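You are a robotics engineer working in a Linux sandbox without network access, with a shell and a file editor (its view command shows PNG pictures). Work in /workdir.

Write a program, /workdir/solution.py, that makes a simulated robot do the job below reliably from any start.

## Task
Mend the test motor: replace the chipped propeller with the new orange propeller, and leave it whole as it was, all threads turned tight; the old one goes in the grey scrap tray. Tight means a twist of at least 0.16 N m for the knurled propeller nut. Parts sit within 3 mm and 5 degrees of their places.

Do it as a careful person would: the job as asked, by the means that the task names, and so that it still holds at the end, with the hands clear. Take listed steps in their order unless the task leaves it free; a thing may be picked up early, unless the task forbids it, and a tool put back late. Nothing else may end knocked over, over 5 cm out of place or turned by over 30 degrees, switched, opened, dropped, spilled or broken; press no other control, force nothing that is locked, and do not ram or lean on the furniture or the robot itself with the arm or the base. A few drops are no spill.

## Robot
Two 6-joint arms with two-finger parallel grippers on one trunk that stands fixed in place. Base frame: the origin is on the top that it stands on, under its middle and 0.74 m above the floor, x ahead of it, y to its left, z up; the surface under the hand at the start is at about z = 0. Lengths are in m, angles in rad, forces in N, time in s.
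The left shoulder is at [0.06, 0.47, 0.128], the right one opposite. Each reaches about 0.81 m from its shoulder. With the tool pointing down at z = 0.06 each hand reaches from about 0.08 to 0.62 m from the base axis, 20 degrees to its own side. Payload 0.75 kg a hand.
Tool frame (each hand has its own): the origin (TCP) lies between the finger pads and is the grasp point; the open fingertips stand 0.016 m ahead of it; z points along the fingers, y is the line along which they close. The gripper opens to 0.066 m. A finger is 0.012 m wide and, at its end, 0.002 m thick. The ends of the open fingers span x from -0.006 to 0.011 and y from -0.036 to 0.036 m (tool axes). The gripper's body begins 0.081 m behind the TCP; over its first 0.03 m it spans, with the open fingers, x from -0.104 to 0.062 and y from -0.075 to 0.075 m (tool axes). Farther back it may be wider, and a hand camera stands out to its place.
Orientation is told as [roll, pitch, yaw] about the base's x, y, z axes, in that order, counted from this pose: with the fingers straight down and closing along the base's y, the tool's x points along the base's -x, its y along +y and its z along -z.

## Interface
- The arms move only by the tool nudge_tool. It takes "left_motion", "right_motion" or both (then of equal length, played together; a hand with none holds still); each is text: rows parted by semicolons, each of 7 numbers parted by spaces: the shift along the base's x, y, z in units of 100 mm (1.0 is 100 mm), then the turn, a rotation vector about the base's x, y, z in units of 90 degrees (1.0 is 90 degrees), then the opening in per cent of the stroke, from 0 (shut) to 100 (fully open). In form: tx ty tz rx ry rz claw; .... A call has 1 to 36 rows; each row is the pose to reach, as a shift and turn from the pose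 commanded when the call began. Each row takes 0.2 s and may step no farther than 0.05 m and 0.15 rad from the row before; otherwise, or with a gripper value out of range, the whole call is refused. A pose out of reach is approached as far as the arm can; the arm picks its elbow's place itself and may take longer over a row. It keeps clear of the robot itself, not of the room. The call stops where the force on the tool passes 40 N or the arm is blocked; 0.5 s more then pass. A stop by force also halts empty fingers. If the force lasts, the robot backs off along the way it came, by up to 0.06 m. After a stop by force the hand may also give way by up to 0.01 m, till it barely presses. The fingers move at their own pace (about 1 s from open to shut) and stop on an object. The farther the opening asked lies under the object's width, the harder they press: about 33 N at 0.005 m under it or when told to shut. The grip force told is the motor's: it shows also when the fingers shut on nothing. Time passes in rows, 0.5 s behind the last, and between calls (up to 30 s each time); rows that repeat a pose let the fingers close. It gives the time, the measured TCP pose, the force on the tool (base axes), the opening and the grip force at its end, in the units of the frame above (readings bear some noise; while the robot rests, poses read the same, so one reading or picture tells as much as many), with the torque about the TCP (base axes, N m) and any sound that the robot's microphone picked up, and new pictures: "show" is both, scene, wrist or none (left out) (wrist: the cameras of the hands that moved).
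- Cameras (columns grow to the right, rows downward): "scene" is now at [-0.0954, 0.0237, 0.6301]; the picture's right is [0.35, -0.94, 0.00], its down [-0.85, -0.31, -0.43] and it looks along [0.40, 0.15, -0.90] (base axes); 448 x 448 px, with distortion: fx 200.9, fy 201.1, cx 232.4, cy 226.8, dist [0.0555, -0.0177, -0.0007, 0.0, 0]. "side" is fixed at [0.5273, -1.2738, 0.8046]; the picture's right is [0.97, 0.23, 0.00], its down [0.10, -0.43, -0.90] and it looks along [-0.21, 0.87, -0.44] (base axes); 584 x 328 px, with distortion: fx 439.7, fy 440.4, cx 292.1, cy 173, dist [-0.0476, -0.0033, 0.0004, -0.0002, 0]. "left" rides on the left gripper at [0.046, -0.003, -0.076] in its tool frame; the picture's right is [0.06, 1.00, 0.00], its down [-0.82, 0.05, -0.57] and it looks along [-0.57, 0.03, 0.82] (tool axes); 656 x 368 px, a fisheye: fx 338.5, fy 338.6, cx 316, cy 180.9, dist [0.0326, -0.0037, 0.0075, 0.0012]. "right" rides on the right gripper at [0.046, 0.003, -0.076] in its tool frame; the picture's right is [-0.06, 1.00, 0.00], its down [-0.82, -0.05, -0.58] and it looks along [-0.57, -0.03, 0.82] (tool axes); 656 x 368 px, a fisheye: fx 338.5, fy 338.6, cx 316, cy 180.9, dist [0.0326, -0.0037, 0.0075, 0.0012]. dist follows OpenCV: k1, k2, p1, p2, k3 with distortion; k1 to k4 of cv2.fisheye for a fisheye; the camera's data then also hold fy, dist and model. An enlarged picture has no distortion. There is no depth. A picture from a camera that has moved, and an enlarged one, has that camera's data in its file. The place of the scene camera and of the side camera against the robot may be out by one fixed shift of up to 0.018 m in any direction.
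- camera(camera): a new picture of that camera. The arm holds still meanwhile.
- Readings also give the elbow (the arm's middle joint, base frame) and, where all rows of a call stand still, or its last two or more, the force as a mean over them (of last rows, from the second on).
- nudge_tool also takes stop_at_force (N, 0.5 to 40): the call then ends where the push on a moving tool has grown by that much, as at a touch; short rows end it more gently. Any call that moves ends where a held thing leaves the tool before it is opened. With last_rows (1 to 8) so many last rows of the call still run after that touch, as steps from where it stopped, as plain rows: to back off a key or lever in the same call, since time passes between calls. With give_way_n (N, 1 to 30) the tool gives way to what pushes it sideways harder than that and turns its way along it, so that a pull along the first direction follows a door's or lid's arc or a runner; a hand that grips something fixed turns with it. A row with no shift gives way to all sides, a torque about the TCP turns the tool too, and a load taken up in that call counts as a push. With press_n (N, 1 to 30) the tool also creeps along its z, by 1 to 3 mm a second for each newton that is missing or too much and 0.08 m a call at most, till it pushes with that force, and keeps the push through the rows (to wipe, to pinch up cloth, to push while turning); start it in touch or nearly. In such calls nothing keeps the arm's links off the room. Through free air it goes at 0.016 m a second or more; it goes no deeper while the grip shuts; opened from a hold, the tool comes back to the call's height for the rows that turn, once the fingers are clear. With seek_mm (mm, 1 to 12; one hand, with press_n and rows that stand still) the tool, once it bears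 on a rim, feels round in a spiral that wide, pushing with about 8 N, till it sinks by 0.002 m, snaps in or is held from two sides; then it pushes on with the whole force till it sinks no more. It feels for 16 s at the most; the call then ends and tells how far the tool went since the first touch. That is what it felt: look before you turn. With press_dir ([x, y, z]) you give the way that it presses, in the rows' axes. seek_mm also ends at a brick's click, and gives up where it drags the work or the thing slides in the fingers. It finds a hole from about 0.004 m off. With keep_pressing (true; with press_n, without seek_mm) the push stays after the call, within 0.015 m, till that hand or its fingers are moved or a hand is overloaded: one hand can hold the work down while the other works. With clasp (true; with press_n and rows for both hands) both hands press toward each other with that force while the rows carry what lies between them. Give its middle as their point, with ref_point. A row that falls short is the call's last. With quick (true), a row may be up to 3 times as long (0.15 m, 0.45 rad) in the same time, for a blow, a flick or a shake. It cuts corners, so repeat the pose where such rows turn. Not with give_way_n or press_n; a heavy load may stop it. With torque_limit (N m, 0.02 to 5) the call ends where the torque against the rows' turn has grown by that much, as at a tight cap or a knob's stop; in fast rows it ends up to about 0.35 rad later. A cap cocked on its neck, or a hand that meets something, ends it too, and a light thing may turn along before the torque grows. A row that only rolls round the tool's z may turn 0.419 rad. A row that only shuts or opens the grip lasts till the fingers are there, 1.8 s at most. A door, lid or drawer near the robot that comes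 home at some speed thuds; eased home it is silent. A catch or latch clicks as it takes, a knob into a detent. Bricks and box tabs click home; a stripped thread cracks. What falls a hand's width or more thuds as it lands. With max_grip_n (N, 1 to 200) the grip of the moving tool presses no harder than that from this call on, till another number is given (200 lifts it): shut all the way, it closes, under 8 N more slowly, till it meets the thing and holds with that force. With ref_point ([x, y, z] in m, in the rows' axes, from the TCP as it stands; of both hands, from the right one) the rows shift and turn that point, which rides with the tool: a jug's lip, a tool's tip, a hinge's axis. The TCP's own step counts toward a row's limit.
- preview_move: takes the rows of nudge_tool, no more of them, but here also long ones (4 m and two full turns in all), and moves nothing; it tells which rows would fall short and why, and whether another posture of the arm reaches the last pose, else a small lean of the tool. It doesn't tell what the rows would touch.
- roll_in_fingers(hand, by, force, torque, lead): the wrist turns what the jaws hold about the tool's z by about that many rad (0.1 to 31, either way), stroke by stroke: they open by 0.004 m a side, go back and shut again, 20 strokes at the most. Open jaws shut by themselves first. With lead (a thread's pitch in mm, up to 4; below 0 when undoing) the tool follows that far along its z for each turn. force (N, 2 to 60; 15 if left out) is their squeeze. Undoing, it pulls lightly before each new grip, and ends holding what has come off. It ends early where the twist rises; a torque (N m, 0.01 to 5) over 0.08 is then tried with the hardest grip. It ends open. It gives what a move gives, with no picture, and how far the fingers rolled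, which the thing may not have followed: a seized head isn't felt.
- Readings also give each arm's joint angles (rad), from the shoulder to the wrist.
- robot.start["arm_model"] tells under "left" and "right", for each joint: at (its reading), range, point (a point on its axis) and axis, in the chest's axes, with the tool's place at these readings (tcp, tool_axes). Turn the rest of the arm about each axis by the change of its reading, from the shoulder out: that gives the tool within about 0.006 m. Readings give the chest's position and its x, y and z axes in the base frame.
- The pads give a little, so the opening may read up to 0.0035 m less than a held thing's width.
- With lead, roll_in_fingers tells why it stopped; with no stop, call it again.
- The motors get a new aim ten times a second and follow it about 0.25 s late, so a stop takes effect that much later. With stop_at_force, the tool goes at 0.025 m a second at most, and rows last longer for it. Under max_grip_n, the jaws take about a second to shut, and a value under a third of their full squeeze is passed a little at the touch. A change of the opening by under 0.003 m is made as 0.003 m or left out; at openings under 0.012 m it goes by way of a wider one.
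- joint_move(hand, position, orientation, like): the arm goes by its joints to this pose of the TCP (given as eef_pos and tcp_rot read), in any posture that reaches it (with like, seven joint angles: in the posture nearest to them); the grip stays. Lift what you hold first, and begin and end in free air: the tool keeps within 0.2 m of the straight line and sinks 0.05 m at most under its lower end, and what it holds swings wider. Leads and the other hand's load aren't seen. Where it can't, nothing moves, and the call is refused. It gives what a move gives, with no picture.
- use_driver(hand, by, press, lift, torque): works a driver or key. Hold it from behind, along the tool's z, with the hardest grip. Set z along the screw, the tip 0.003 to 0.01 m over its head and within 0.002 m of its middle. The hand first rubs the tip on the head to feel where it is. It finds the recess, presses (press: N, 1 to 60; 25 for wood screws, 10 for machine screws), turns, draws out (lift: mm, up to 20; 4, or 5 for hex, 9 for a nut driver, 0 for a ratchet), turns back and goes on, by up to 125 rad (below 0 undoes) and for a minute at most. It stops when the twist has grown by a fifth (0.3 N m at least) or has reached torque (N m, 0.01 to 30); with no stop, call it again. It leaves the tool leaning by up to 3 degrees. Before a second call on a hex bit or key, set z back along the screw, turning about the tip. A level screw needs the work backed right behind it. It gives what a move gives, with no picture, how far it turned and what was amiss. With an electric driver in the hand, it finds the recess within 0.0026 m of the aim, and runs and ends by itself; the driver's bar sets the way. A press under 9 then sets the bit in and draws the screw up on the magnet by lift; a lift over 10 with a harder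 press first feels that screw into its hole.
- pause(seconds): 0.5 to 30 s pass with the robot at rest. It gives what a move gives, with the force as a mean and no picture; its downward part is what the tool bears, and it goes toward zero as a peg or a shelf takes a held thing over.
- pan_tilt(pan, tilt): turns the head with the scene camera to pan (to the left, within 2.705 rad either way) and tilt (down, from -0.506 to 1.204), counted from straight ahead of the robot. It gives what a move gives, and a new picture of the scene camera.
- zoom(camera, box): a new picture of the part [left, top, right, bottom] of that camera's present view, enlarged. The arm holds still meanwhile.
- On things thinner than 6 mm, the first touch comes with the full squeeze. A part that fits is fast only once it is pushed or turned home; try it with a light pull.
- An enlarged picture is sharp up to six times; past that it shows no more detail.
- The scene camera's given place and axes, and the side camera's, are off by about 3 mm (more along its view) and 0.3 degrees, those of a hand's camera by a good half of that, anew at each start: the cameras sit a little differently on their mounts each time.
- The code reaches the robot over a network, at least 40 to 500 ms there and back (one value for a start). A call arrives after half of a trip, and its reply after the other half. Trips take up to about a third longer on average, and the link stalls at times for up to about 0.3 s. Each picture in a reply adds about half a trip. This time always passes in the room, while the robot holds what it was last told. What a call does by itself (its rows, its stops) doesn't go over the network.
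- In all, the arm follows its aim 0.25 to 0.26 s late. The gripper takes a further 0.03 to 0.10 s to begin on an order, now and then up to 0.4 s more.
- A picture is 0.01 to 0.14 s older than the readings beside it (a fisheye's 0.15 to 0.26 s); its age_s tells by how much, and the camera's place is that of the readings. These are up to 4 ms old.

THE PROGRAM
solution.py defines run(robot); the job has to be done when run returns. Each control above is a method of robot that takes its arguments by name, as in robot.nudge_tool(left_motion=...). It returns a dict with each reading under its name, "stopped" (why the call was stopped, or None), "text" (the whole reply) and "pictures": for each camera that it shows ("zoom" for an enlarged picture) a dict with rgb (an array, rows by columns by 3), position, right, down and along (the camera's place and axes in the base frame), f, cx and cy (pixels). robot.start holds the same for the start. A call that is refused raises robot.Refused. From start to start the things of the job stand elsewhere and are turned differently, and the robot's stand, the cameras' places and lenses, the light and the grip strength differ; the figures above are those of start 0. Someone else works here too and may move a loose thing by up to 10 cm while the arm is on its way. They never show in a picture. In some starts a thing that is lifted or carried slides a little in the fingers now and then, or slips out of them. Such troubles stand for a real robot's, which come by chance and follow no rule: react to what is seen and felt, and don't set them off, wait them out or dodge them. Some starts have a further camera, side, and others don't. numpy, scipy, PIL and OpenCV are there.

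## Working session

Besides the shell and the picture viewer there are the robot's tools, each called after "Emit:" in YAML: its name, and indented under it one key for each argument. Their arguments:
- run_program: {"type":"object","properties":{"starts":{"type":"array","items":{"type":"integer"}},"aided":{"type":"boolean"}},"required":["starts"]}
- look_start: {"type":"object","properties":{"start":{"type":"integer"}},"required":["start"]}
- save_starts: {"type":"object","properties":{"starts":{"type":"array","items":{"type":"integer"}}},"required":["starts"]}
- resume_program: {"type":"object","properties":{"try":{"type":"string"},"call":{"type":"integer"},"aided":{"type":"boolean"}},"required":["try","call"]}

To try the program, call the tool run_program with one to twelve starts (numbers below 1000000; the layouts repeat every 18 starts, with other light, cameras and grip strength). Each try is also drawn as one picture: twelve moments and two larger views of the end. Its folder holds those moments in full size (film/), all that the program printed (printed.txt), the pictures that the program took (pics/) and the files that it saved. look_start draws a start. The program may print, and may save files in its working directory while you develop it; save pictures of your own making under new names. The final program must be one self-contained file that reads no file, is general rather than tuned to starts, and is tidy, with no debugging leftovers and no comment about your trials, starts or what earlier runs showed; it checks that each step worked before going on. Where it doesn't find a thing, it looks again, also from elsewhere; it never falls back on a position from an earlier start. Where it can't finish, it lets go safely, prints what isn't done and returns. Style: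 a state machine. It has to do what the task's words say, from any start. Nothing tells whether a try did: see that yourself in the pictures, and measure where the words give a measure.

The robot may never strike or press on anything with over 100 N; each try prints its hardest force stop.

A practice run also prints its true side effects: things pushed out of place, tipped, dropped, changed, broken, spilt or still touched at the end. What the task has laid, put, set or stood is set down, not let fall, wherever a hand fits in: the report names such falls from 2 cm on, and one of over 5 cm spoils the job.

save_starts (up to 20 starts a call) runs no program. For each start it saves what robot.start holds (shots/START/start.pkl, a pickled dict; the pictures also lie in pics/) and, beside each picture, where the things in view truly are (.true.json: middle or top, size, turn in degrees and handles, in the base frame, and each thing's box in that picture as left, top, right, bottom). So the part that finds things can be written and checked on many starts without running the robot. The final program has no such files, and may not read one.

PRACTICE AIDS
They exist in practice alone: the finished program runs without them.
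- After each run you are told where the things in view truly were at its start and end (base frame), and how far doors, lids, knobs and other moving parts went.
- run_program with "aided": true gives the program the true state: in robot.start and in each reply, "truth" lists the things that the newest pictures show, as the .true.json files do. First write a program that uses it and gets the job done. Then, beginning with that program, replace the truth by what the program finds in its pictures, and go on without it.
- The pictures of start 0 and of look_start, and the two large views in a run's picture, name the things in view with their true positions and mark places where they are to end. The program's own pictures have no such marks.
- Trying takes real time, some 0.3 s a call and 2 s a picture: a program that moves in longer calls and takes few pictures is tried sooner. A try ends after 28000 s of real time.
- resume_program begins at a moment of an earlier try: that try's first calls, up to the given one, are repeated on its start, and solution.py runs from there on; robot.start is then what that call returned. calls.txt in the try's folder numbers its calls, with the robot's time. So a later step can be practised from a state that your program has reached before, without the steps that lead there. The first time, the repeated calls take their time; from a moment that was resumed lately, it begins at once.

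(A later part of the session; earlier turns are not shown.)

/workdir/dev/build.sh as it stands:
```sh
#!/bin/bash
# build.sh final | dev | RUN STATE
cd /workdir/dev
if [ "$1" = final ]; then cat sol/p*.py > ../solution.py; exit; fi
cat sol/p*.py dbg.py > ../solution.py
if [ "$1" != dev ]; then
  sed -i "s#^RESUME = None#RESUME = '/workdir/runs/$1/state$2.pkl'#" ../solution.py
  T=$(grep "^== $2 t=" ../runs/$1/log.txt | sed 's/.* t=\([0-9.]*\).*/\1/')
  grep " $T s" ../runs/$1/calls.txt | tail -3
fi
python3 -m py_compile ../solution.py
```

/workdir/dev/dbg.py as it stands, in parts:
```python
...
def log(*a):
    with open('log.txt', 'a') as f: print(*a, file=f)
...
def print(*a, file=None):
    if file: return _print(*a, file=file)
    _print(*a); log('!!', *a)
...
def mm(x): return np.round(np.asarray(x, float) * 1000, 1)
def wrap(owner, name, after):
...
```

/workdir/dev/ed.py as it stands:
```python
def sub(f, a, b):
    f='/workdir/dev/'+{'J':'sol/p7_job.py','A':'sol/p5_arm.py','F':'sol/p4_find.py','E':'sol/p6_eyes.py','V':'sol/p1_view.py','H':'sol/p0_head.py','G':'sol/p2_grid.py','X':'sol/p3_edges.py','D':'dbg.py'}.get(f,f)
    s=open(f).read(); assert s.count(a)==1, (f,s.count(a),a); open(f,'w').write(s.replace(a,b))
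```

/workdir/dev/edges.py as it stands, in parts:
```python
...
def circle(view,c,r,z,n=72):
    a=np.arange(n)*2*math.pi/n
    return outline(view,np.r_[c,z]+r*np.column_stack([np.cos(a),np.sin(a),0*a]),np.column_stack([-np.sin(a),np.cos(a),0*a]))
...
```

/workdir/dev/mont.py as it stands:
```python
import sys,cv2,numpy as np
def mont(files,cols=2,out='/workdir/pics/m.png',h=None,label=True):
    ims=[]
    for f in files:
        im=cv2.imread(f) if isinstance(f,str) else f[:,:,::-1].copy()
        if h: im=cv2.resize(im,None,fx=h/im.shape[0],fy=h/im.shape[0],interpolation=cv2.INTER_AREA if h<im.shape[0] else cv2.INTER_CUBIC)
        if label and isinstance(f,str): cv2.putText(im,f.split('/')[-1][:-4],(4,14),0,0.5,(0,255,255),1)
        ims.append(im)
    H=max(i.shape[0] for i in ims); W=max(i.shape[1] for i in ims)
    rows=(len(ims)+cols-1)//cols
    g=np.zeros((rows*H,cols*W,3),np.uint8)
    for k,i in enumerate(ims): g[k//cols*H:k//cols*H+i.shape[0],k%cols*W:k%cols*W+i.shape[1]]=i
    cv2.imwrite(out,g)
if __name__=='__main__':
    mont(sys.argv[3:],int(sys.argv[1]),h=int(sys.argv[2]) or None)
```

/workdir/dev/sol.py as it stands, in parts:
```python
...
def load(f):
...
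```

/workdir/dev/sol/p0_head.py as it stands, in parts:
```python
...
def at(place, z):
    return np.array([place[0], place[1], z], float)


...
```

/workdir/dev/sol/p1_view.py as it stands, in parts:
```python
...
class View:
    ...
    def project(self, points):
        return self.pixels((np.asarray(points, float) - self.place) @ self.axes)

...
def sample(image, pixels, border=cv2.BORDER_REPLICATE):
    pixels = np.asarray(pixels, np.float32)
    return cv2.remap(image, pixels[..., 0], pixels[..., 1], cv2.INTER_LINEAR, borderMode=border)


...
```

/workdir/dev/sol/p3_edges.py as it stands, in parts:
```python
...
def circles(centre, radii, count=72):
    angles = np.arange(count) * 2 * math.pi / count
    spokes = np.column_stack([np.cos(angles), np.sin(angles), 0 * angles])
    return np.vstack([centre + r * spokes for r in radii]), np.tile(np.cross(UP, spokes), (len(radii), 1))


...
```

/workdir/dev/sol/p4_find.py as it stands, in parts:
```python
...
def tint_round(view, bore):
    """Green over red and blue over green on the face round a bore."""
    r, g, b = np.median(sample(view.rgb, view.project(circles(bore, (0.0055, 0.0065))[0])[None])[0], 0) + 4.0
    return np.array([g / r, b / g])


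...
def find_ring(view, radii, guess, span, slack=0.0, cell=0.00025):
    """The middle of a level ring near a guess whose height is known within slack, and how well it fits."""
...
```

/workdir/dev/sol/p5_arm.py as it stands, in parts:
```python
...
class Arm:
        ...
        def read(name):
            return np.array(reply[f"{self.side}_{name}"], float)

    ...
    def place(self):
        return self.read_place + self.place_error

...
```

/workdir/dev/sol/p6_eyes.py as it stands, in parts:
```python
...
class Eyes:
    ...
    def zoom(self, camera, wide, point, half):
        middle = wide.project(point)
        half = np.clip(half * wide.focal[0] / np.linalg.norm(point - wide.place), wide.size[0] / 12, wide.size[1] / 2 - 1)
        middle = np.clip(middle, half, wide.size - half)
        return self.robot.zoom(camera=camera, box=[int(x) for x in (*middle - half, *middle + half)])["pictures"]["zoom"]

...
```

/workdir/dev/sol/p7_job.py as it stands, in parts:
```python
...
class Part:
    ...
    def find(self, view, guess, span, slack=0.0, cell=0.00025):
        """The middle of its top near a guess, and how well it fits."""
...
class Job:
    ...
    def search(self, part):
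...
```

Emit:
run_program:
  starts: [8,15,9,17]
  aided: true

```text
start 8: the program ran to its end; ended at 825 s after 553 calls; force stops 0; side effects: none; picture: runs/041_start8/film.png
truly, at the start (base frame, m): motor test stand middle [0.369, 0.073, 0.061], turned -64.0 degrees; orange propeller middle [0.24, 0.244, 0.006], turned -21.0 degrees; white spinner cone middle [0.369, 0.073, 0.115], turned -64.0 degrees; chipped propeller middle [0.365, 0.082, 0.083], turned -64.0 degrees; scrap top [0.245, -0.111, 0.004], turned -83.0 degrees; grey scrap tray middle [0.245, -0.111, 0.011], turned -83.0 degrees; yellow supply lead middle [0.316, -0.251, 0.003]; yellow plug middle [0.355, -0.29, 0.006], turned -90.0 degrees; white plug middle [0.374, -0.343, 0.006], turned -90.0 degrees; leaflet middle [0.632, 0.106, 0.133], turned -88.0 degrees; white lead middle [0.279, -0.395, 0.002]; white plug middle [0.374, -0.447, 0.006], turned -90.0 degrees
truly, at the end (base frame, m): motor test stand middle [0.369, 0.073, 0.061], turned -64.0 degrees; orange propeller middle [0.369, 0.074, 0.083], turned 116.0 degrees; white spinner cone middle [0.369, 0.073, 0.115], turned -62.0 degrees; chipped propeller middle [0.255, -0.113, 0.01], turned -171.0 degrees; scrap top [0.245, -0.111, 0.004], turned -83.0 degrees; white lead middle [0.279, -0.395, 0.002]; white plug middle [0.374, -0.447, 0.006], turned -90.0 degrees; red plug middle [0.378, -0.493, 0.006], turned -90.0 degrees; white plug middle [0.374, -0.343, 0.006], turned -90.0 degrees; yellow plug middle [0.355, -0.29, 0.006], turned -90.0 degrees; yellow supply lead middle [0.316, -0.251, 0.003]; purple hard-case pack middle [0.472, -0.625, 0.028], turned -90.0 degrees; grey scrap tray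 middle [0.245, -0.111, 0.011], turned -83.0 degrees
The motor is mended.

start 15: the program ran to its end; ended at 872 s after 567 calls; force stops 0; side effects: none; picture: runs/041_start15/film.png
truly, at the start (base frame, m): motor test stand middle [0.382, 0.099, 0.061], turned -67.0 degrees; orange propeller middle [0.33, 0.285, 0.006], turned 151.0 degrees; white spinner cone middle [0.382, 0.099, 0.115], turned -67.0 degrees; chipped propeller middle [0.379, 0.108, 0.083], turned -67.0 degrees; scrap top [0.263, -0.123, 0.004], turned -76.0 degrees; grey scrap tray middle [0.263, -0.123, 0.011], turned -76.0 degrees; yellow supply lead middle [0.316, -0.25, 0.003]; yellow plug middle [0.355, -0.29, 0.006], turned -90.0 degrees; leaflet middle [0.618, 0.097, 0.133], turned -86.0 degrees; white plug middle [0.375, -0.343, 0.006], turned -90.0 degrees; white lead middle [0.279, -0.395, 0.002]
truly, at the end (base frame, m): motor test stand middle [0.382, 0.099, 0.061], turned -67.0 degrees; orange propeller middle [0.382, 0.099, 0.083], turned -67.0 degrees; white spinner cone middle [0.382, 0.099, 0.115], turned -66.0 degrees; chipped propeller middle [0.275, -0.126, 0.01], turned -163.0 degrees; scrap top [0.263, -0.123, 0.004], turned -76.0 degrees; white lead middle [0.279, -0.395, 0.002]; white plug middle [0.375, -0.447, 0.006], turned -90.0 degrees; red plug middle [0.378, -0.493, 0.006], turned -90.0 degrees; white plug middle [0.375, -0.343, 0.006], turned -90.0 degrees; yellow plug middle [0.355, -0.29, 0.006], turned -90.0 degrees; yellow supply lead middle [0.316, -0.25, 0.003]; purple hard-case pack middle [0.472, -0.625, 0.028], turned -90.0 degrees; grey scrap tray middle [0.263, -0.123, 0.011], turned -76.0 degrees
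The motor is mended.

start 9: the program ran to its end; ended at 194 s after 83 calls; force stops 0; side effects: none; picture: runs/041_start9/film.png
truly, at the start (base frame, m): motor test stand middle [0.444, 0.046, 0.061], turned -98.0 degrees; orange propeller middle [0.198, 0.113, 0.006], turned 167.0 degrees; white spinner cone middle [0.444, 0.046, 0.115], turned -98.0 degrees; chipped propeller middle [0.446, 0.056, 0.083], turned -98.0 degrees; scrap top [0.294, -0.122, 0.004], turned -88.0 degrees; grey scrap tray middle [0.294, -0.122, 0.011], turned -88.0 degrees; yellow supply lead middle [0.316, -0.251, 0.003]; yellow plug middle [0.355, -0.29, 0.006], turned -90.0 degrees; white plug middle [0.374, -0.343, 0.006], turned -90.0 degrees; leaflet middle [0.653, 0.069, 0.133], turned -90.0 degrees; white lead middle [0.279, -0.395, 0.002]
truly, at the end (base frame, m): motor test stand middle [0.444, 0.046, 0.061], turned -98.0 degrees; orange propeller middle [0.198, 0.113, 0.006], turned 167.0 degrees; white spinner cone middle [0.444, 0.046, 0.115], turned -98.0 degrees; chipped propeller middle [0.446, 0.056, 0.083], turned -98.0 degrees; scrap top [0.294, -0.122, 0.004], turned -88.0 degrees; white lead middle [0.279, -0.395, 0.002]; white plug middle [0.374, -0.447, 0.006], turned -90.0 degrees; red plug middle [0.378, -0.493, 0.006], turned -90.0 degrees; white plug middle [0.374, -0.343, 0.006], turned -90.0 degrees; yellow plug middle [0.355, -0.29, 0.006], turned -90.0 degrees; yellow supply lead middle [0.316, -0.251, 0.003]; purple hard-case pack middle [0.472, -0.625, 0.028], turned -90.0 degrees; grey scrap tray middle [0.294, -0.122, 0.011], turned -88.0 degrees
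SURVEY: the new propeller does not show
SURVEY: the new propeller does not show
SURVEY: the new propeller does not show
SURVEY: the new propeller does not show
SURVEY: the new propeller does not show
SURVEY: the new propeller does not show
SURVEY: the new propeller does not show
SURVEY: the new propeller does not show
SURVEY: the new propeller does not show
SURVEY: the new propeller does not show
Not done: the new propeller is not on the motor; the chipped propeller is not in the tray; the spinner has not snapped home.

start 17: the program ran to its end; ended at 715 s after 613 calls; force stops 0; side effects: none; picture: runs/041_start17/film.png
truly, at the start (base frame, m): motor test stand middle [0.265, 0.255, 0.061], turned -146.0 degrees; orange propeller middle [0.412, 0.281, 0.006], turned 99.0 degrees; white spinner cone middle [0.265, 0.255, 0.115], turned -146.0 degrees; chipped propeller middle [0.273, 0.26, 0.083], turned -146.0 degrees; scrap top [0.342, 0.029, 0.004], turned -102.0 degrees; purple hard-case pack middle [0.472, -0.525, 0.028], turned -90.0 degrees; red plug middle [0.378, -0.393, 0.006], turned -90.0 degrees; white plug middle [0.374, -0.347, 0.006], turned -90.0 degrees; white lead middle [0.279, -0.295, 0.002]; white plug middle [0.374, -0.243, 0.006], turned -90.0 degrees; yellow plug middle [0.355, -0.19, 0.006], turned -90.0 degrees; yellow supply lead middle [0.316, -0.151, 0.003]; green receiver battery middle [0.358, -0.85, 0.015], turned -6.0 degrees
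truly, at the end (base frame, m): motor test stand middle [0.256, 0.26, 0.061], turned -150.0 degrees; orange propeller middle [0.256, 0.26, 0.083], turned -150.0 degrees; white spinner cone middle [0.256, 0.26, 0.115], turned -147.0 degrees; chipped propeller middle [0.35, 0.025, 0.01], turned 167.0 degrees; scrap top [0.342, 0.029, 0.004], turned -102.0 degrees; purple hard-case pack middle [0.472, -0.525, 0.028], turned -90.0 degrees; red plug middle [0.378, -0.393, 0.006], turned -90.0 degrees; white plug middle [0.374, -0.347, 0.006], turned -90.0 degrees; white lead middle [0.279, -0.295, 0.002]; white plug middle [0.374, -0.243, 0.006], turned -90.0 degrees; yellow plug middle [0.355, -0.19, 0.006], turned -90.0 degrees; yellow supply lead middle [0.316, -0.151, 0.003]; green receiver battery middle [0.358, -0.85, 0.015], turned -6.0 degrees
The motor is mended.
```

```bash
cd /workdir; head -40 runs/041_start9/log.txt | cut -c1-220; echo; for r in 8 15 17; do echo "--- $r"; grep -E '^(==|!!)' runs/041_start$r/log.txt | cut -c1-70; done; ls runs/041_start9/pics | head
```

```text
== 1 t=0.0 SURVEY  
    grip 6.8 66.0 65.9 tcp [297.4 193.8 279.9] F [-2.6  3.7 -5.2]
    plate [442.5  42. ] 81.8 0.7
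    plate [459.1  41.2] 81.4 0.69
    blades 80.8 0.89
    stance [107.2 -11.5] mount [-1.2  0.   2.8] 0.77 mat [ 223. -178.  568.  368.]
    creep [ 0.1 -1.1  0.2]
    look 18.5 True [16.4 -8.2  3.7] [-1.2 -2.  -2.1] tcp [473.9   7.3 205.9]
    plate [461.3  41. ] 81.6 0.64
    stance [107.4 -10.9] mount [-1.3  0.   2.8] 0.84 mat [ 226. -178.  568.  368.]
    find new propeller [217.9 107.8  12. ] d [ 1.9 -0.2  0. ] 0.0
    find new propeller [524.6  48.5  12. ] d [-13.4  -1.5  -0. ] 0.0
    find new propeller [548.9 175.5  12. ] d [-9.1 -2.5  0. ] 0.0
    find new propeller [108.  128.5  12. ] d [16.  -7.5 -0. ] 0.19
    find new propeller [335.6  89.4  12. ] d [-10.4   9.4   0. ] 0.0
!! SURVEY: the new propeller does not show
== 2 t=18.5 SURVEY  [motorsta [444.  46.  61.] -98 0] [orangpro [198. 113.   6.] 167 0] [whitecon [444.  46. 115.] -98 0] [chipppro [446.  56.  83.] -98 0]
    creep [   1.1 -345.1    3.7]
    grip 23.4 66.0 65.9 tcp [473.4   7.3 206.4] F [-7.1  7.7 -5.9]
    plate [443.8  41.9] 81.7 0.74
    plate [459.2  41. ] 81.5 0.67
    stance [104.4 -13.8] mount [-1.3  0.   2.8] 0.84 mat [ 223. -166.  568.  368.]
    creep [ 0.1 -0.9 -0.1]
    look 37.1 True [16.6 -8.2  3.7] [-1.3 -2.  -2.1] tcp [473.1   6.7 204.5]
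    plate [461.3  41.1] 81.7 0.67
    stance [107.5 -10.9] mount [-1.2  0.   2.7] 0.89 mat [ 226. -166.  568.  368.]
    find new propeller [215.8 107.7  12. ] d [-0.2 -0.3  0. ] 0.0
    find new propeller [527.8  47.9  12. ] d [-10.2  -0.1   0. ] 0.0
    find new propeller [549.1 175.7  12. ] d [-8.9 -0.3  0. ] 0.0
    find new propeller [109.3 129.   12. ] d [  5.3 -15.   -0. ] 0.2
    find new propeller [259.1  98.8  12. ] d [-16.9   4.8  -0. ] 0.22
!! SURVEY: the new propeller does not show
== 3 t=37.1 SURVEY  [motorsta [444.  46.  61.] -98 0] [orangpro [198. 113.   6.] 167 0] [whitecon [444.  46. 115.] -98 0] [chipppro [446.  56.  83.] -98 0]
    creep [   0.3 -345.4    4.3]
    grip 41.6 66.0 65.9 tcp [472.4   6.8 205.1] F [-7.4  8.7 -5.5]
    plate [442.5  41.8] 81.7 0.66
    plate [458.9  41.4] 81.6 0.65
    stance [104.5 -13.2] mount [-1.2  0.   2.7] 0.89 mat [ 223. -178.  565.  368.]
    creep [ 0.5 -0.8 -0.2]
    look 55.5 True [16.5 -8.5  3.4] [-1.3 -2.  -2.1] tcp [470.5   6.7 203.4]

--- 8
== 1 t=0.0 SURVEY  
== 2 t=19.7 TAKE_OFF spinner [motorsta [369.  73.  61.] -64 0] [orangp
== 3 t=47.7 SET_ASIDE spinner [motorsta [369.  73.  61.] -64 0] [orang
== 4 t=68.6 UNSCREW nut [motorsta [369.  73.  61.] -64 0] [orangpro [2
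== 5 t=203.0 TAKE_OFF nut [motorsta [369.  73.  61.] -64 0] [orangpro 
== 6 t=237.1 SET_ASIDE nut [motorsta [369.  73.  61.] -64 0] [orangpro
== 7 t=268.4 TAKE_OFF washer [motorsta [369.  73.  61.] -64 0] [orangp
== 8 t=304.6 SET_ASIDE washer [motorsta [369.  73.  61.] -64 0] [orang
== 9 t=327.9 TAKE_OFF chipped propeller [motorsta [369.  73.  61.] -64
== 10 t=360.5 SCRAP chipped propeller [motorsta [369.  73.  61.] -64 0
== 11 t=390.7 PICK_UP new propeller [motorsta [369.  73.  61.] -64 0] 
== 12 t=414.7 PUT_ON new propeller [motorsta [369.  73.  61.] -64 0] [
== 13 t=451.9 PICK_UP washer [motorsta [369.  73.  61.] -64 0] [orangp
== 14 t=477.2 PUT_ON washer [motorsta [369.  73.  61.] -64 0] [orangpr
== 15 t=508.9 PICK_UP nut [motorsta [369.  73.  61.] -64 0] [orangpro 
== 16 t=543.8 PUT_ON nut [motorsta [369.  73.  61.] -64 0] [orangpro [
== 17 t=582.2 SCREW_ON nut [motorsta [369.  73.  61.] -64 0] [orangpro
== 18 t=726.0 PICK_UP spinner [motorsta [369.  73.  61.] -64 0] [orang
== 19 t=756.9 PUT_ON spinner [motorsta [369.  73.  61.] -64 0] [orangp
== 20 t=791.5 SNAP_ON spinner [motorsta [369.  73.  61.] -64 0] [orang
== 21 t=814.9 INSPECT  [motorsta [369.  73.  61.] -64 0] [orangpro [36
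== 22 t=824.2 DONE  [motorsta [369.  73.  61.] -64 0] [orangpro [369. 
!! The motor is mended.
--- 15
== 1 t=0.0 SURVEY  
== 2 t=20.0 TAKE_OFF spinner [motorsta [382.  99.  61.] -67 0] [orangp
== 3 t=49.6 SET_ASIDE spinner [motorsta [382.  99.  61.] -67 0] [orang
== 4 t=73.3 UNSCREW nut [motorsta [382.  99.  61.] -67 0] [orangpro [3
== 5 t=210.2 TAKE_OFF nut [motorsta [382.  99.  61.] -67 0] [orangpro 
== 6 t=242.4 SET_ASIDE nut [motorsta [382.  99.  61.] -67 0] [orangpro
== 7 t=272.4 TAKE_OFF washer [motorsta [382.  99.  61.] -67 0] [orangp
== 8 t=302.6 SET_ASIDE washer [motorsta [382.  99.  61.] -67 0] [orang
== 9 t=330.9 TAKE_OFF chipped propeller [motorsta [382.  99.  61.] -67
== 10 t=367.2 SCRAP chipped propeller [motorsta [382.  99.  61.] -67 0
== 11 t=398.3 PICK_UP new propeller [motorsta [382.  99.  61.] -67 0] 
== 12 t=422.4 PUT_ON new propeller [motorsta [382.  99.  61.] -67 0] [
== 13 t=463.5 PICK_UP washer [motorsta [382.  99.  61.] -67 0] [orangp
== 14 t=492.6 PUT_ON washer [motorsta [382.  99.  61.] -67 0] [orangpr
== 15 t=538.4 PICK_UP nut [motorsta [382.  99.  61.] -67 0] [orangpro 
== 16 t=571.7 PUT_ON nut [motorsta [382.  99.  61.] -67 0] [orangpro [
== 17 t=608.6 SCREW_ON nut [motorsta [382.  99.  61.] -67 0] [orangpro
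== 18 t=763.9 PICK_UP spinner [motorsta [382.  99.  61.] -67 0] [orang
== 19 t=795.9 PUT_ON spinner [motorsta [382.  99.  61.] -67 0] [orangp
== 20 t=828.6 SNAP_ON spinner [motorsta [382.  99.  61.] -67 0] [orang
== 21 t=862.4 INSPECT  [motorsta [382.  99.  61.] -67 0] [orangpro [38
== 22 t=871.6 DONE  [motorsta [382.  99.  61.] -67 0] [orangpro [382. 
!! The motor is mended.
--- 17
== 1 t=0.0 SURVEY  
== 2 t=11.0 TAKE_OFF spinner [motorsta [265. 255.  61.] -146 0] [orang
== 3 t=35.4 SET_ASIDE spinner [motorsta [265. 255.  61.] -146 0] [oran
== 4 t=52.3 UNSCREW nut [motorsta [265. 255.  61.] -146 0] [orangpro [
== 5 t=167.9 TAKE_OFF nut [motorsta [265. 255.  61.] -146 0] [orangpro
== 6 t=193.5 SET_ASIDE nut [motorsta [265. 255.  61.] -146 0] [orangpr
== 7 t=216.2 TAKE_OFF washer [motorsta [265. 255.  61.] -146 0] [orang
== 8 t=239.0 SET_ASIDE washer [motorsta [265. 255.  61.] -146 0] [oran
== 9 t=256.3 TAKE_OFF chipped propeller [motorsta [265. 255.  61.] -14
== 10 t=277.9 SCRAP chipped propeller [motorsta [265. 255.  61.] -146 
== 11 t=300.2 PICK_UP new propeller [motorsta [265. 255.  61.] -146 0]
== 12 t=320.4 SET_ASIDE new propeller [motorsta [265. 255.  61.] -146 
== 13 t=349.5 PICK_UP new propeller [motorsta [265. 255.  61.] -146 0]
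== 14 t=376.1 PUT_ON new propeller [motorsta [265. 255.  61.] -146 0] 
== 15 t=404.6 PICK_UP washer [motorsta [265. 255.  61.] -146 0] [orang
== 16 t=425.1 PUT_ON washer [motorsta [265. 255.  61.] -146 0] [orangp
== 17 t=449.7 PICK_UP nut [motorsta [265. 255.  61.] -146 0] [orangpro
== 18 t=472.8 PUT_ON nut [motorsta [265. 255.  61.] -146 0] [orangpro 
== 19 t=502.1 SCREW_ON nut [motorsta [265. 255.  61.] -146 0] [orangpr
== 20 t=638.8 PICK_UP spinner [motorsta [256. 260.  61.] -150 0] [oran
== 21 t=666.2 PUT_ON spinner [motorsta [256. 260.  61.] -150 0] [orang
== 22 t=690.7 SNAP_ON spinner [motorsta [256. 260.  61.] -150 0] [oran
== 23 t=709.0 INSPECT  [motorsta [256. 260.  61.] -150 0] [orangpro [2
== 24 t=714.8 DONE  [motorsta [256. 260.  61.] -150 0] [orangpro [256.
!! The motor is mended.
000_left.json
000_left.png
000_right.json
000_right.png
000_scene.json
000_scene.png
000_side.json
000_side.png
007_scene.json
007_scene.png
```

```bash
cd /workdir; cat dev/sol.py; cat dev/t_col.py; ls runs/041_start9/pics | grep png | head -12; head -3 runs/041_start9/poses.txt
```

```text
import glob,sys,json,pickle
for _f in sorted(glob.glob('/workdir/dev/sol/p*.py')): exec(open(_f).read())
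from mont import mont
np.set_printoptions(precision=4, suppress=True, linewidth=200)
import zlib,os
def load(f):
    d=json.load(open(f[:-4]+'.json')); d['rgb']=cv2.imread(f)[:,:,::-1].copy(); v=View(d); v.t=None
    p=os.path.dirname(f)+'/../poses.txt'
    if os.path.exists(p):
        c=str(zlib.crc32(v.rgb.tobytes()))
        for l in open(p):
            w=l.split()
            if w[0]==c: x=np.array(w[1:],float); v.t,v.place,v.axes=x[0],x[1:4],x[4:].reshape(3,3)
    return v
exec(open('/workdir/dev/sol.py').read())
import re,time,collections
out=collections.defaultdict(list)
R={'washer':(0.0055,0.0075,0.0095),'nut':(0.0055,0.0075,0.0095),'propeller':(0.0052,0.006,0.0066)}
for r in sys.argv[1:]:
    r=os.path.basename(r)
    L=open(f'../runs/{r}/log.txt').read().split('\n')
    V=collections.defaultdict(list)
    for f in sorted(glob.glob(f'../runs/{r}/pics/*.png')):
        try: v=load(f)
        except Exception: continue
        if v.t is not None: V[v.t].append(v)
    t=None
    for l in L:
        w=l.split()
        if not w: continue
        if w[0]=='==': st=w[3]; n=0
        if w[0]=='look': t=float(w[1])
        if w[0]=='find' and st in('PICK_UP','PUT_ON','SET_ASIDE','SCRAP','TAKE_OFF','SNAP_ON'):
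            x=np.array(re.findall(r'[-\d.]+',l),float); top=x[:3]/1000; s=x[-1]; n+=1
            name=[k for k in ('washer','nut','propeller','spinner') if k in l][0]
            c=(0,0)
            if name in R and t in V:
                v=V[t][0]; px=v.project(circles(top,R[name],36)[0]); rgb=sample(v.rgb,px[None])[0].astype(float)+4
                c=np.median(rgb[:,1]/rgb[:,0]),np.median(rgb[:,2]/rgb[:,1])
            out[name,st,min(n,2)].append((s,*c,r))
for k in sorted(out):
    a=sorted(out[k]); print(k,len(a),'scores',[x[0] for x in a[:7]],'med',a[len(a)//2][0])
    g=[x for x in a if x[0]>0.66 and x[1]]
    if g: print('      g/r %.2f..%.2f b/g %.2f..%.2f'%(min(x[1] for x in g),max(x[1] for x in g),min(x[2] for x in g),max(x[2] for x in g)))
000_left.png
000_right.png
000_scene.png
000_side.png
007_scene.png
008_zoom.png
012_left.png
017_scene.png
018_zoom.png
022_left.png
027_scene.png
028_zoom.png
2378445538 10.7 -0.084600 0.025600 0.639800 0.321476 -0.795666 0.513389 -0.946918 -0.270120 0.174303 -0.000011 -0.542172 -0.840268
3828830048 18.5 0.468431 -0.004619 0.289910 -0.941676 -0.334807 0.033917 -0.322931 0.927401 0.188794 -0.094664 0.166830 -0.981431
3993036392 29.4 -0.085800 0.037400 0.643700 0.450111 -0.726721 0.518918 -0.892972 -0.366301 0.261580 -0.000016 -0.581120 -0.813818
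```

```bash
cd /workdir/dev; cat > t_a.py <<'E'
exec(open('/workdir/dev/sol.py').read())
v=load('../runs/041_start9/pics/008_zoom.png')
top=np.array([0.2179,0.1078,0.012])-np.array([0.002,0,0])
top,s=find_ring(v,(0.0074,0.0111),top,0.02,0,0.0007); print(top,s,tint_round(v,top))
p=v.project(top).astype(int); print(v.size,p)
im=v.rgb[p[1]-30:p[1]+30,p[0]-30:p[0]+30]
im=cv2.resize(im,None,fx=10,fy=10,interpolation=cv2.INTER_NEAREST)
for q in v.project(circles(top,(0.0055,0.0065),24)[0]): cv2.circle(im,tuple(((q-p+30.5)*10).astype(int)),2,(0,0,255),-1)
cv2.imwrite('../pics/m.png',im[:,:,::-1])
E
python3 t_a.py; grep -h "find new" ../runs/041_start{8,15,17}/log.txt | head -30
```

```text
[0.2005 0.1072 0.012 ] 0.9551964998245239 [0.725 0.773]
[448 448] [217 307]
    find new propeller [258.8 239.9  12. ] d [ 0.8 -0.1  0. ] 0.97
    find new propeller [257.4 239.3  12. ] d [-1.4 -0.6 -0. ] 0.96
    find new propeller [256.9 239.1  12. ] d [-0.5 -0.3  0. ] 0.98
    find new propeller [338.3  69.2 179.2] d [-0.6 -1.1  1.2] 0.98
    find new propeller [383.6  69.1 142.1] d [ 0.  -0.1 -0.4] 0.98
    find new propeller [385.6  69.1  90.4] d [-0.   0.5  1.4] 0.77
    find new propeller [386.8  67.5  90.5] d [ 1.3 -1.   1.5] 0.0
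    find new propeller [348.9 278.4  12. ] d [-1.1 -1.6 -0. ] 0.97
    find new propeller [347.5 279.8  12. ] d [-1.4  1.3 -0. ] 0.97
    find new propeller [348.  280.1  12. ] d [0.5 0.3 0. ] 0.99
    find new propeller [351.8  85.9 179.9] d [-0.6 -2.7  0.9] 0.99
    find new propeller [398.   94.6 142.2] d [ 0.5  0.2 -0.2] 0.98
    find new propeller [398.4  94.   90.5] d [-0.8  0.3  1.5] 0.8
    find new propeller [400.5  91.4  87.3] d [ 1.4 -2.5 -1.7] 0.0
    find new propeller [428.5 276.8  12. ] d [-1.5  0.8 -0. ] 0.97
    find new propeller [429.4 276.9  12. ] d [1.  0.1 0. ] 0.97
    find new propeller [428.9 276.8  12. ] d [-0.6 -0.1  0. ] 0.99
    find new propeller [501.3 217.1  35.9] d [-1.   1.   0.8] 0.96
    find new propeller [501.6 214.2  12. ] d [-0.5 -0.8 -0. ] 0.97
    find new propeller [501.5 214.5  12. ] d [-0.1  0.3  0. ] 0.99
    find new propeller [268.4 297.5 176.5] d [-1.3 -0.1  1.4] 0.97
    find new propeller [281.8 250.7 141.5] d [ 0.1 -0.2 -0.3] 0.97
    find new propeller [281.8 250.7  91. ] d [-0.2  0.3  2. ] 0.78
    find new propeller [284.1 245.5  90.9] d [ 2.3 -4.9  1.9] 0.0
```

View /workdir/pics/m.png

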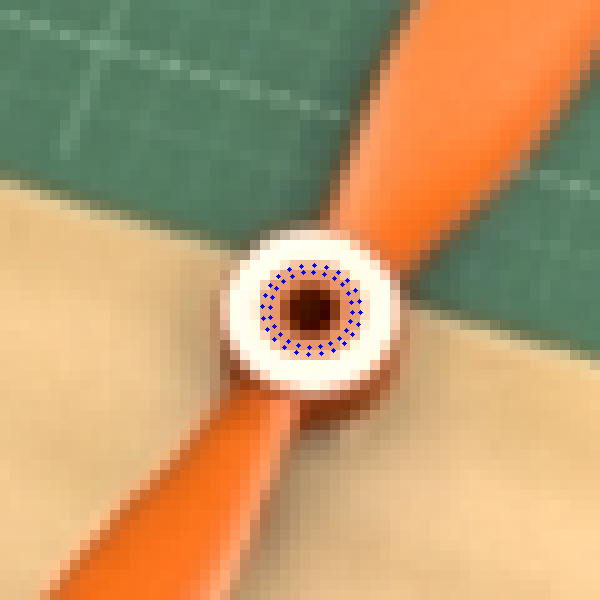

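```bash
cd /workdir/dev; cat > t_a.py <<'E'
exec(open('/workdir/dev/sol.py').read())
import re
def tr(v,c,r):
    a,g,b=np.median(sample(v.rgb, v.project(circles(c,(r,))[0])[None])[0],0)+4.0
    return np.round([g/a,b/g],2)
for r in sorted(glob.glob('../runs/0[34][0-9]_*')):
    if not os.path.exists(r+'/poses.txt'): continue
    L=open(r+'/log.txt').read()
    m=re.search(r'\[orangpro \[([^\]]*)\]',L)
    if not m: continue
    p=np.array(m.group(1).split(),float)/1000
    fs=sorted(glob.glob(r+'/pics/*zoom.png'))
    if not fs: continue
    v=load(fs[0])
    if v.place[2]<0.5: continue
    top,s=find_ring(v,(0.0074,0.0111),at(p,0.012),0.03,0,0.0007)
    print(r[8:],round(s,2),[tr(v,top,x) for x in (0.0045,0.005,0.0055,0.006)])
E
python3 t_a.py
```

```text
Traceback (most recent call last):
  File "/workdir/dev/t_a.py", line 8, in <module>
    L=open(r+'/log.txt').read()
      ~~~~^^^^^^^^^^^^^^
FileNotFoundError: [Errno 2] No such file or directory: '../runs/038_start0/log.txt'
```

```bash
cd /workdir/dev; sed -i "s#if not os.path.exists(r+'/poses.txt')#if not os.path.exists(r+'/poses.txt') or not os.path.exists(r+'/log.txt')#" t_a.py; python3 t_a.py
```

```text
039_start11 0.96 [array([0.55, 0.61]), array([0.59, 0.67]), array([0.64, 0.73]), array([0.69, 0.79])]
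039_start3 0.97 [array([0.51, 0.48]), array([0.53, 0.49]), array([0.56, 0.54]), array([0.59, 0.59])]
039_start4 0.97 [array([0.55, 0.61]), array([0.58, 0.65]), array([0.61, 0.7 ]), array([0.66, 0.76])]
039_start5 0.97 [array([0.5 , 0.51]), array([0.55, 0.6 ]), array([0.58, 0.64]), array([0.61, 0.68])]
039_start7 0.97 [array([0.53, 0.52]), array([0.57, 0.6 ]), array([0.6 , 0.65]), array([0.63, 0.68])]
039_start9 0.95 [array([0.63, 0.68]), array([0.66, 0.72]), array([0.69, 0.74]), array([0.72, 0.77])]
040_start10 0.97 [array([0.47, 0.42]), array([0.51, 0.47]), array([0.54, 0.53]), array([0.58, 0.58])]
040_start12 0.96 [array([0.55, 0.55]), array([0.6 , 0.61]), array([0.63, 0.66]), array([0.68, 0.73])]
040_start13 0.97 [array([0.58, 0.62]), array([0.6 , 0.66]), array([0.63, 0.69]), array([0.67, 0.74])]
040_start14 0.97 [array([0.49, 0.44]), array([0.54, 0.48]), array([0.57, 0.51]), array([0.59, 0.55])]
040_start15 0.97 [array([0.55, 0.52]), array([0.59, 0.59]), array([0.62, 0.65]), array([0.67, 0.7 ])]
040_start16 0.98 [array([0.51, 0.5 ]), array([0.55, 0.55]), array([0.59, 0.6 ]), array([0.6 , 0.62])]
040_start17 0.97 [array([0.55, 0.56]), array([0.58, 0.61]), array([0.6 , 0.65]), array([0.66, 0.71])]
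040_start6 0.97 [array([0.51, 0.54]), array([0.54, 0.58]), array([0.56, 0.6 ]), array([0.61, 0.65])]
040_start8 0.97 [array([0.55, 0.54]), array([0.59, 0.57]), array([0.59, 0.58]), array([0.61, 0.6 ])]
040_start9 0.95 [array([0.64, 0.69]), array([0.67, 0.72]), array([0.69, 0.74]), array([0.71, 0.76])]
041_start15 0.97 [array([0.54, 0.52]), array([0.58, 0.58]), array([0.62, 0.63]), array([0.68, 0.69])]
041_start17 0.97 [array([0.55, 0.56]), array([0.57, 0.59]), array([0.59, 0.63]), array([0.65, 0.7 ])]
041_start8 0.97 [array([0.54, 0.55]), array([0.6, 0.6]), array([0.61, 0.61]), array([0.62, 0.6 ])]
041_start9 0.95 [array([0.64, 0.7 ]), array([0.68, 0.72]), array([0.7 , 0.74]), array([0.72, 0.76])]
```

```bash
cd /workdir/dev; python3 - <<'E'
from ed import sub
sub('F','''def tint_round(view, bore):
    """Green over red and blue over green on the face round a bore."""
    r, g, b = np.median(sample(view.rgb, view.project(circles(bore, (0.0055, 0.0065))[0])[None])[0], 0) + 4.0
''','''def tint_round(view, bore, radius):
    """Green over red and blue over green on the face round a bore."""
    r, g, b = np.median(sample(view.rgb, view.project(circles(bore, [radius])[0])[None])[0], 0) + 4.0
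''')
sub('J','''ORANGE, BRASS, STEEL = ((0, 0), (0.7, 9)), ((0.55, 0), (9, 0.58)), ((0.78, 0.6), (9, 9))   # least and most tint
''','''ORANGE = 0.005, (0, 0), (0.76, 9)        # the radius at which a tint is read, its least and its most
BRASS = 0.007, (0.55, 0), (9, 0.58)
STEEL = 0.007, (0.78, 0.6), (9, 9)
''')
sub('J','''        tint = tint_round(view, top)
        return top, score * bool(np.all((tint > self.tint[0]) & (tint < self.tint[1])))
''','''        radius, least, most = self.tint
        tint = tint_round(view, top, radius)
        return top, score * bool(np.all((least < tint) & (tint < most)))
''')
sub('J','''            top, score = part.find(view, at(guess, part.height), 0.02, cell=0.0007)
''','''            top, score = find_ring(view, part.rings, at(guess, part.height), 0.02, cell=0.0007)
''')
sub('D','''    wrap(G, 'likeness',''','''    wrap(G, 'tint_round', lambda r, *a: TINT.__setitem__(slice(None), r))
    wrap(G, 'likeness',''')
sub('D','''mm(r[0] - g), round(r[1], 2)))
    wrap(Job, 'approach\'''','''mm(r[0] - g), round(r[1], 2), 'tint %.2f %.2f' % tuple(TINT)))
    wrap(Job, 'approach\'''')
sub('D','VERBOSE = 1\n','TINT = [0, 0]\n')
E
./build.sh dev
```

```text
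(no output)
```

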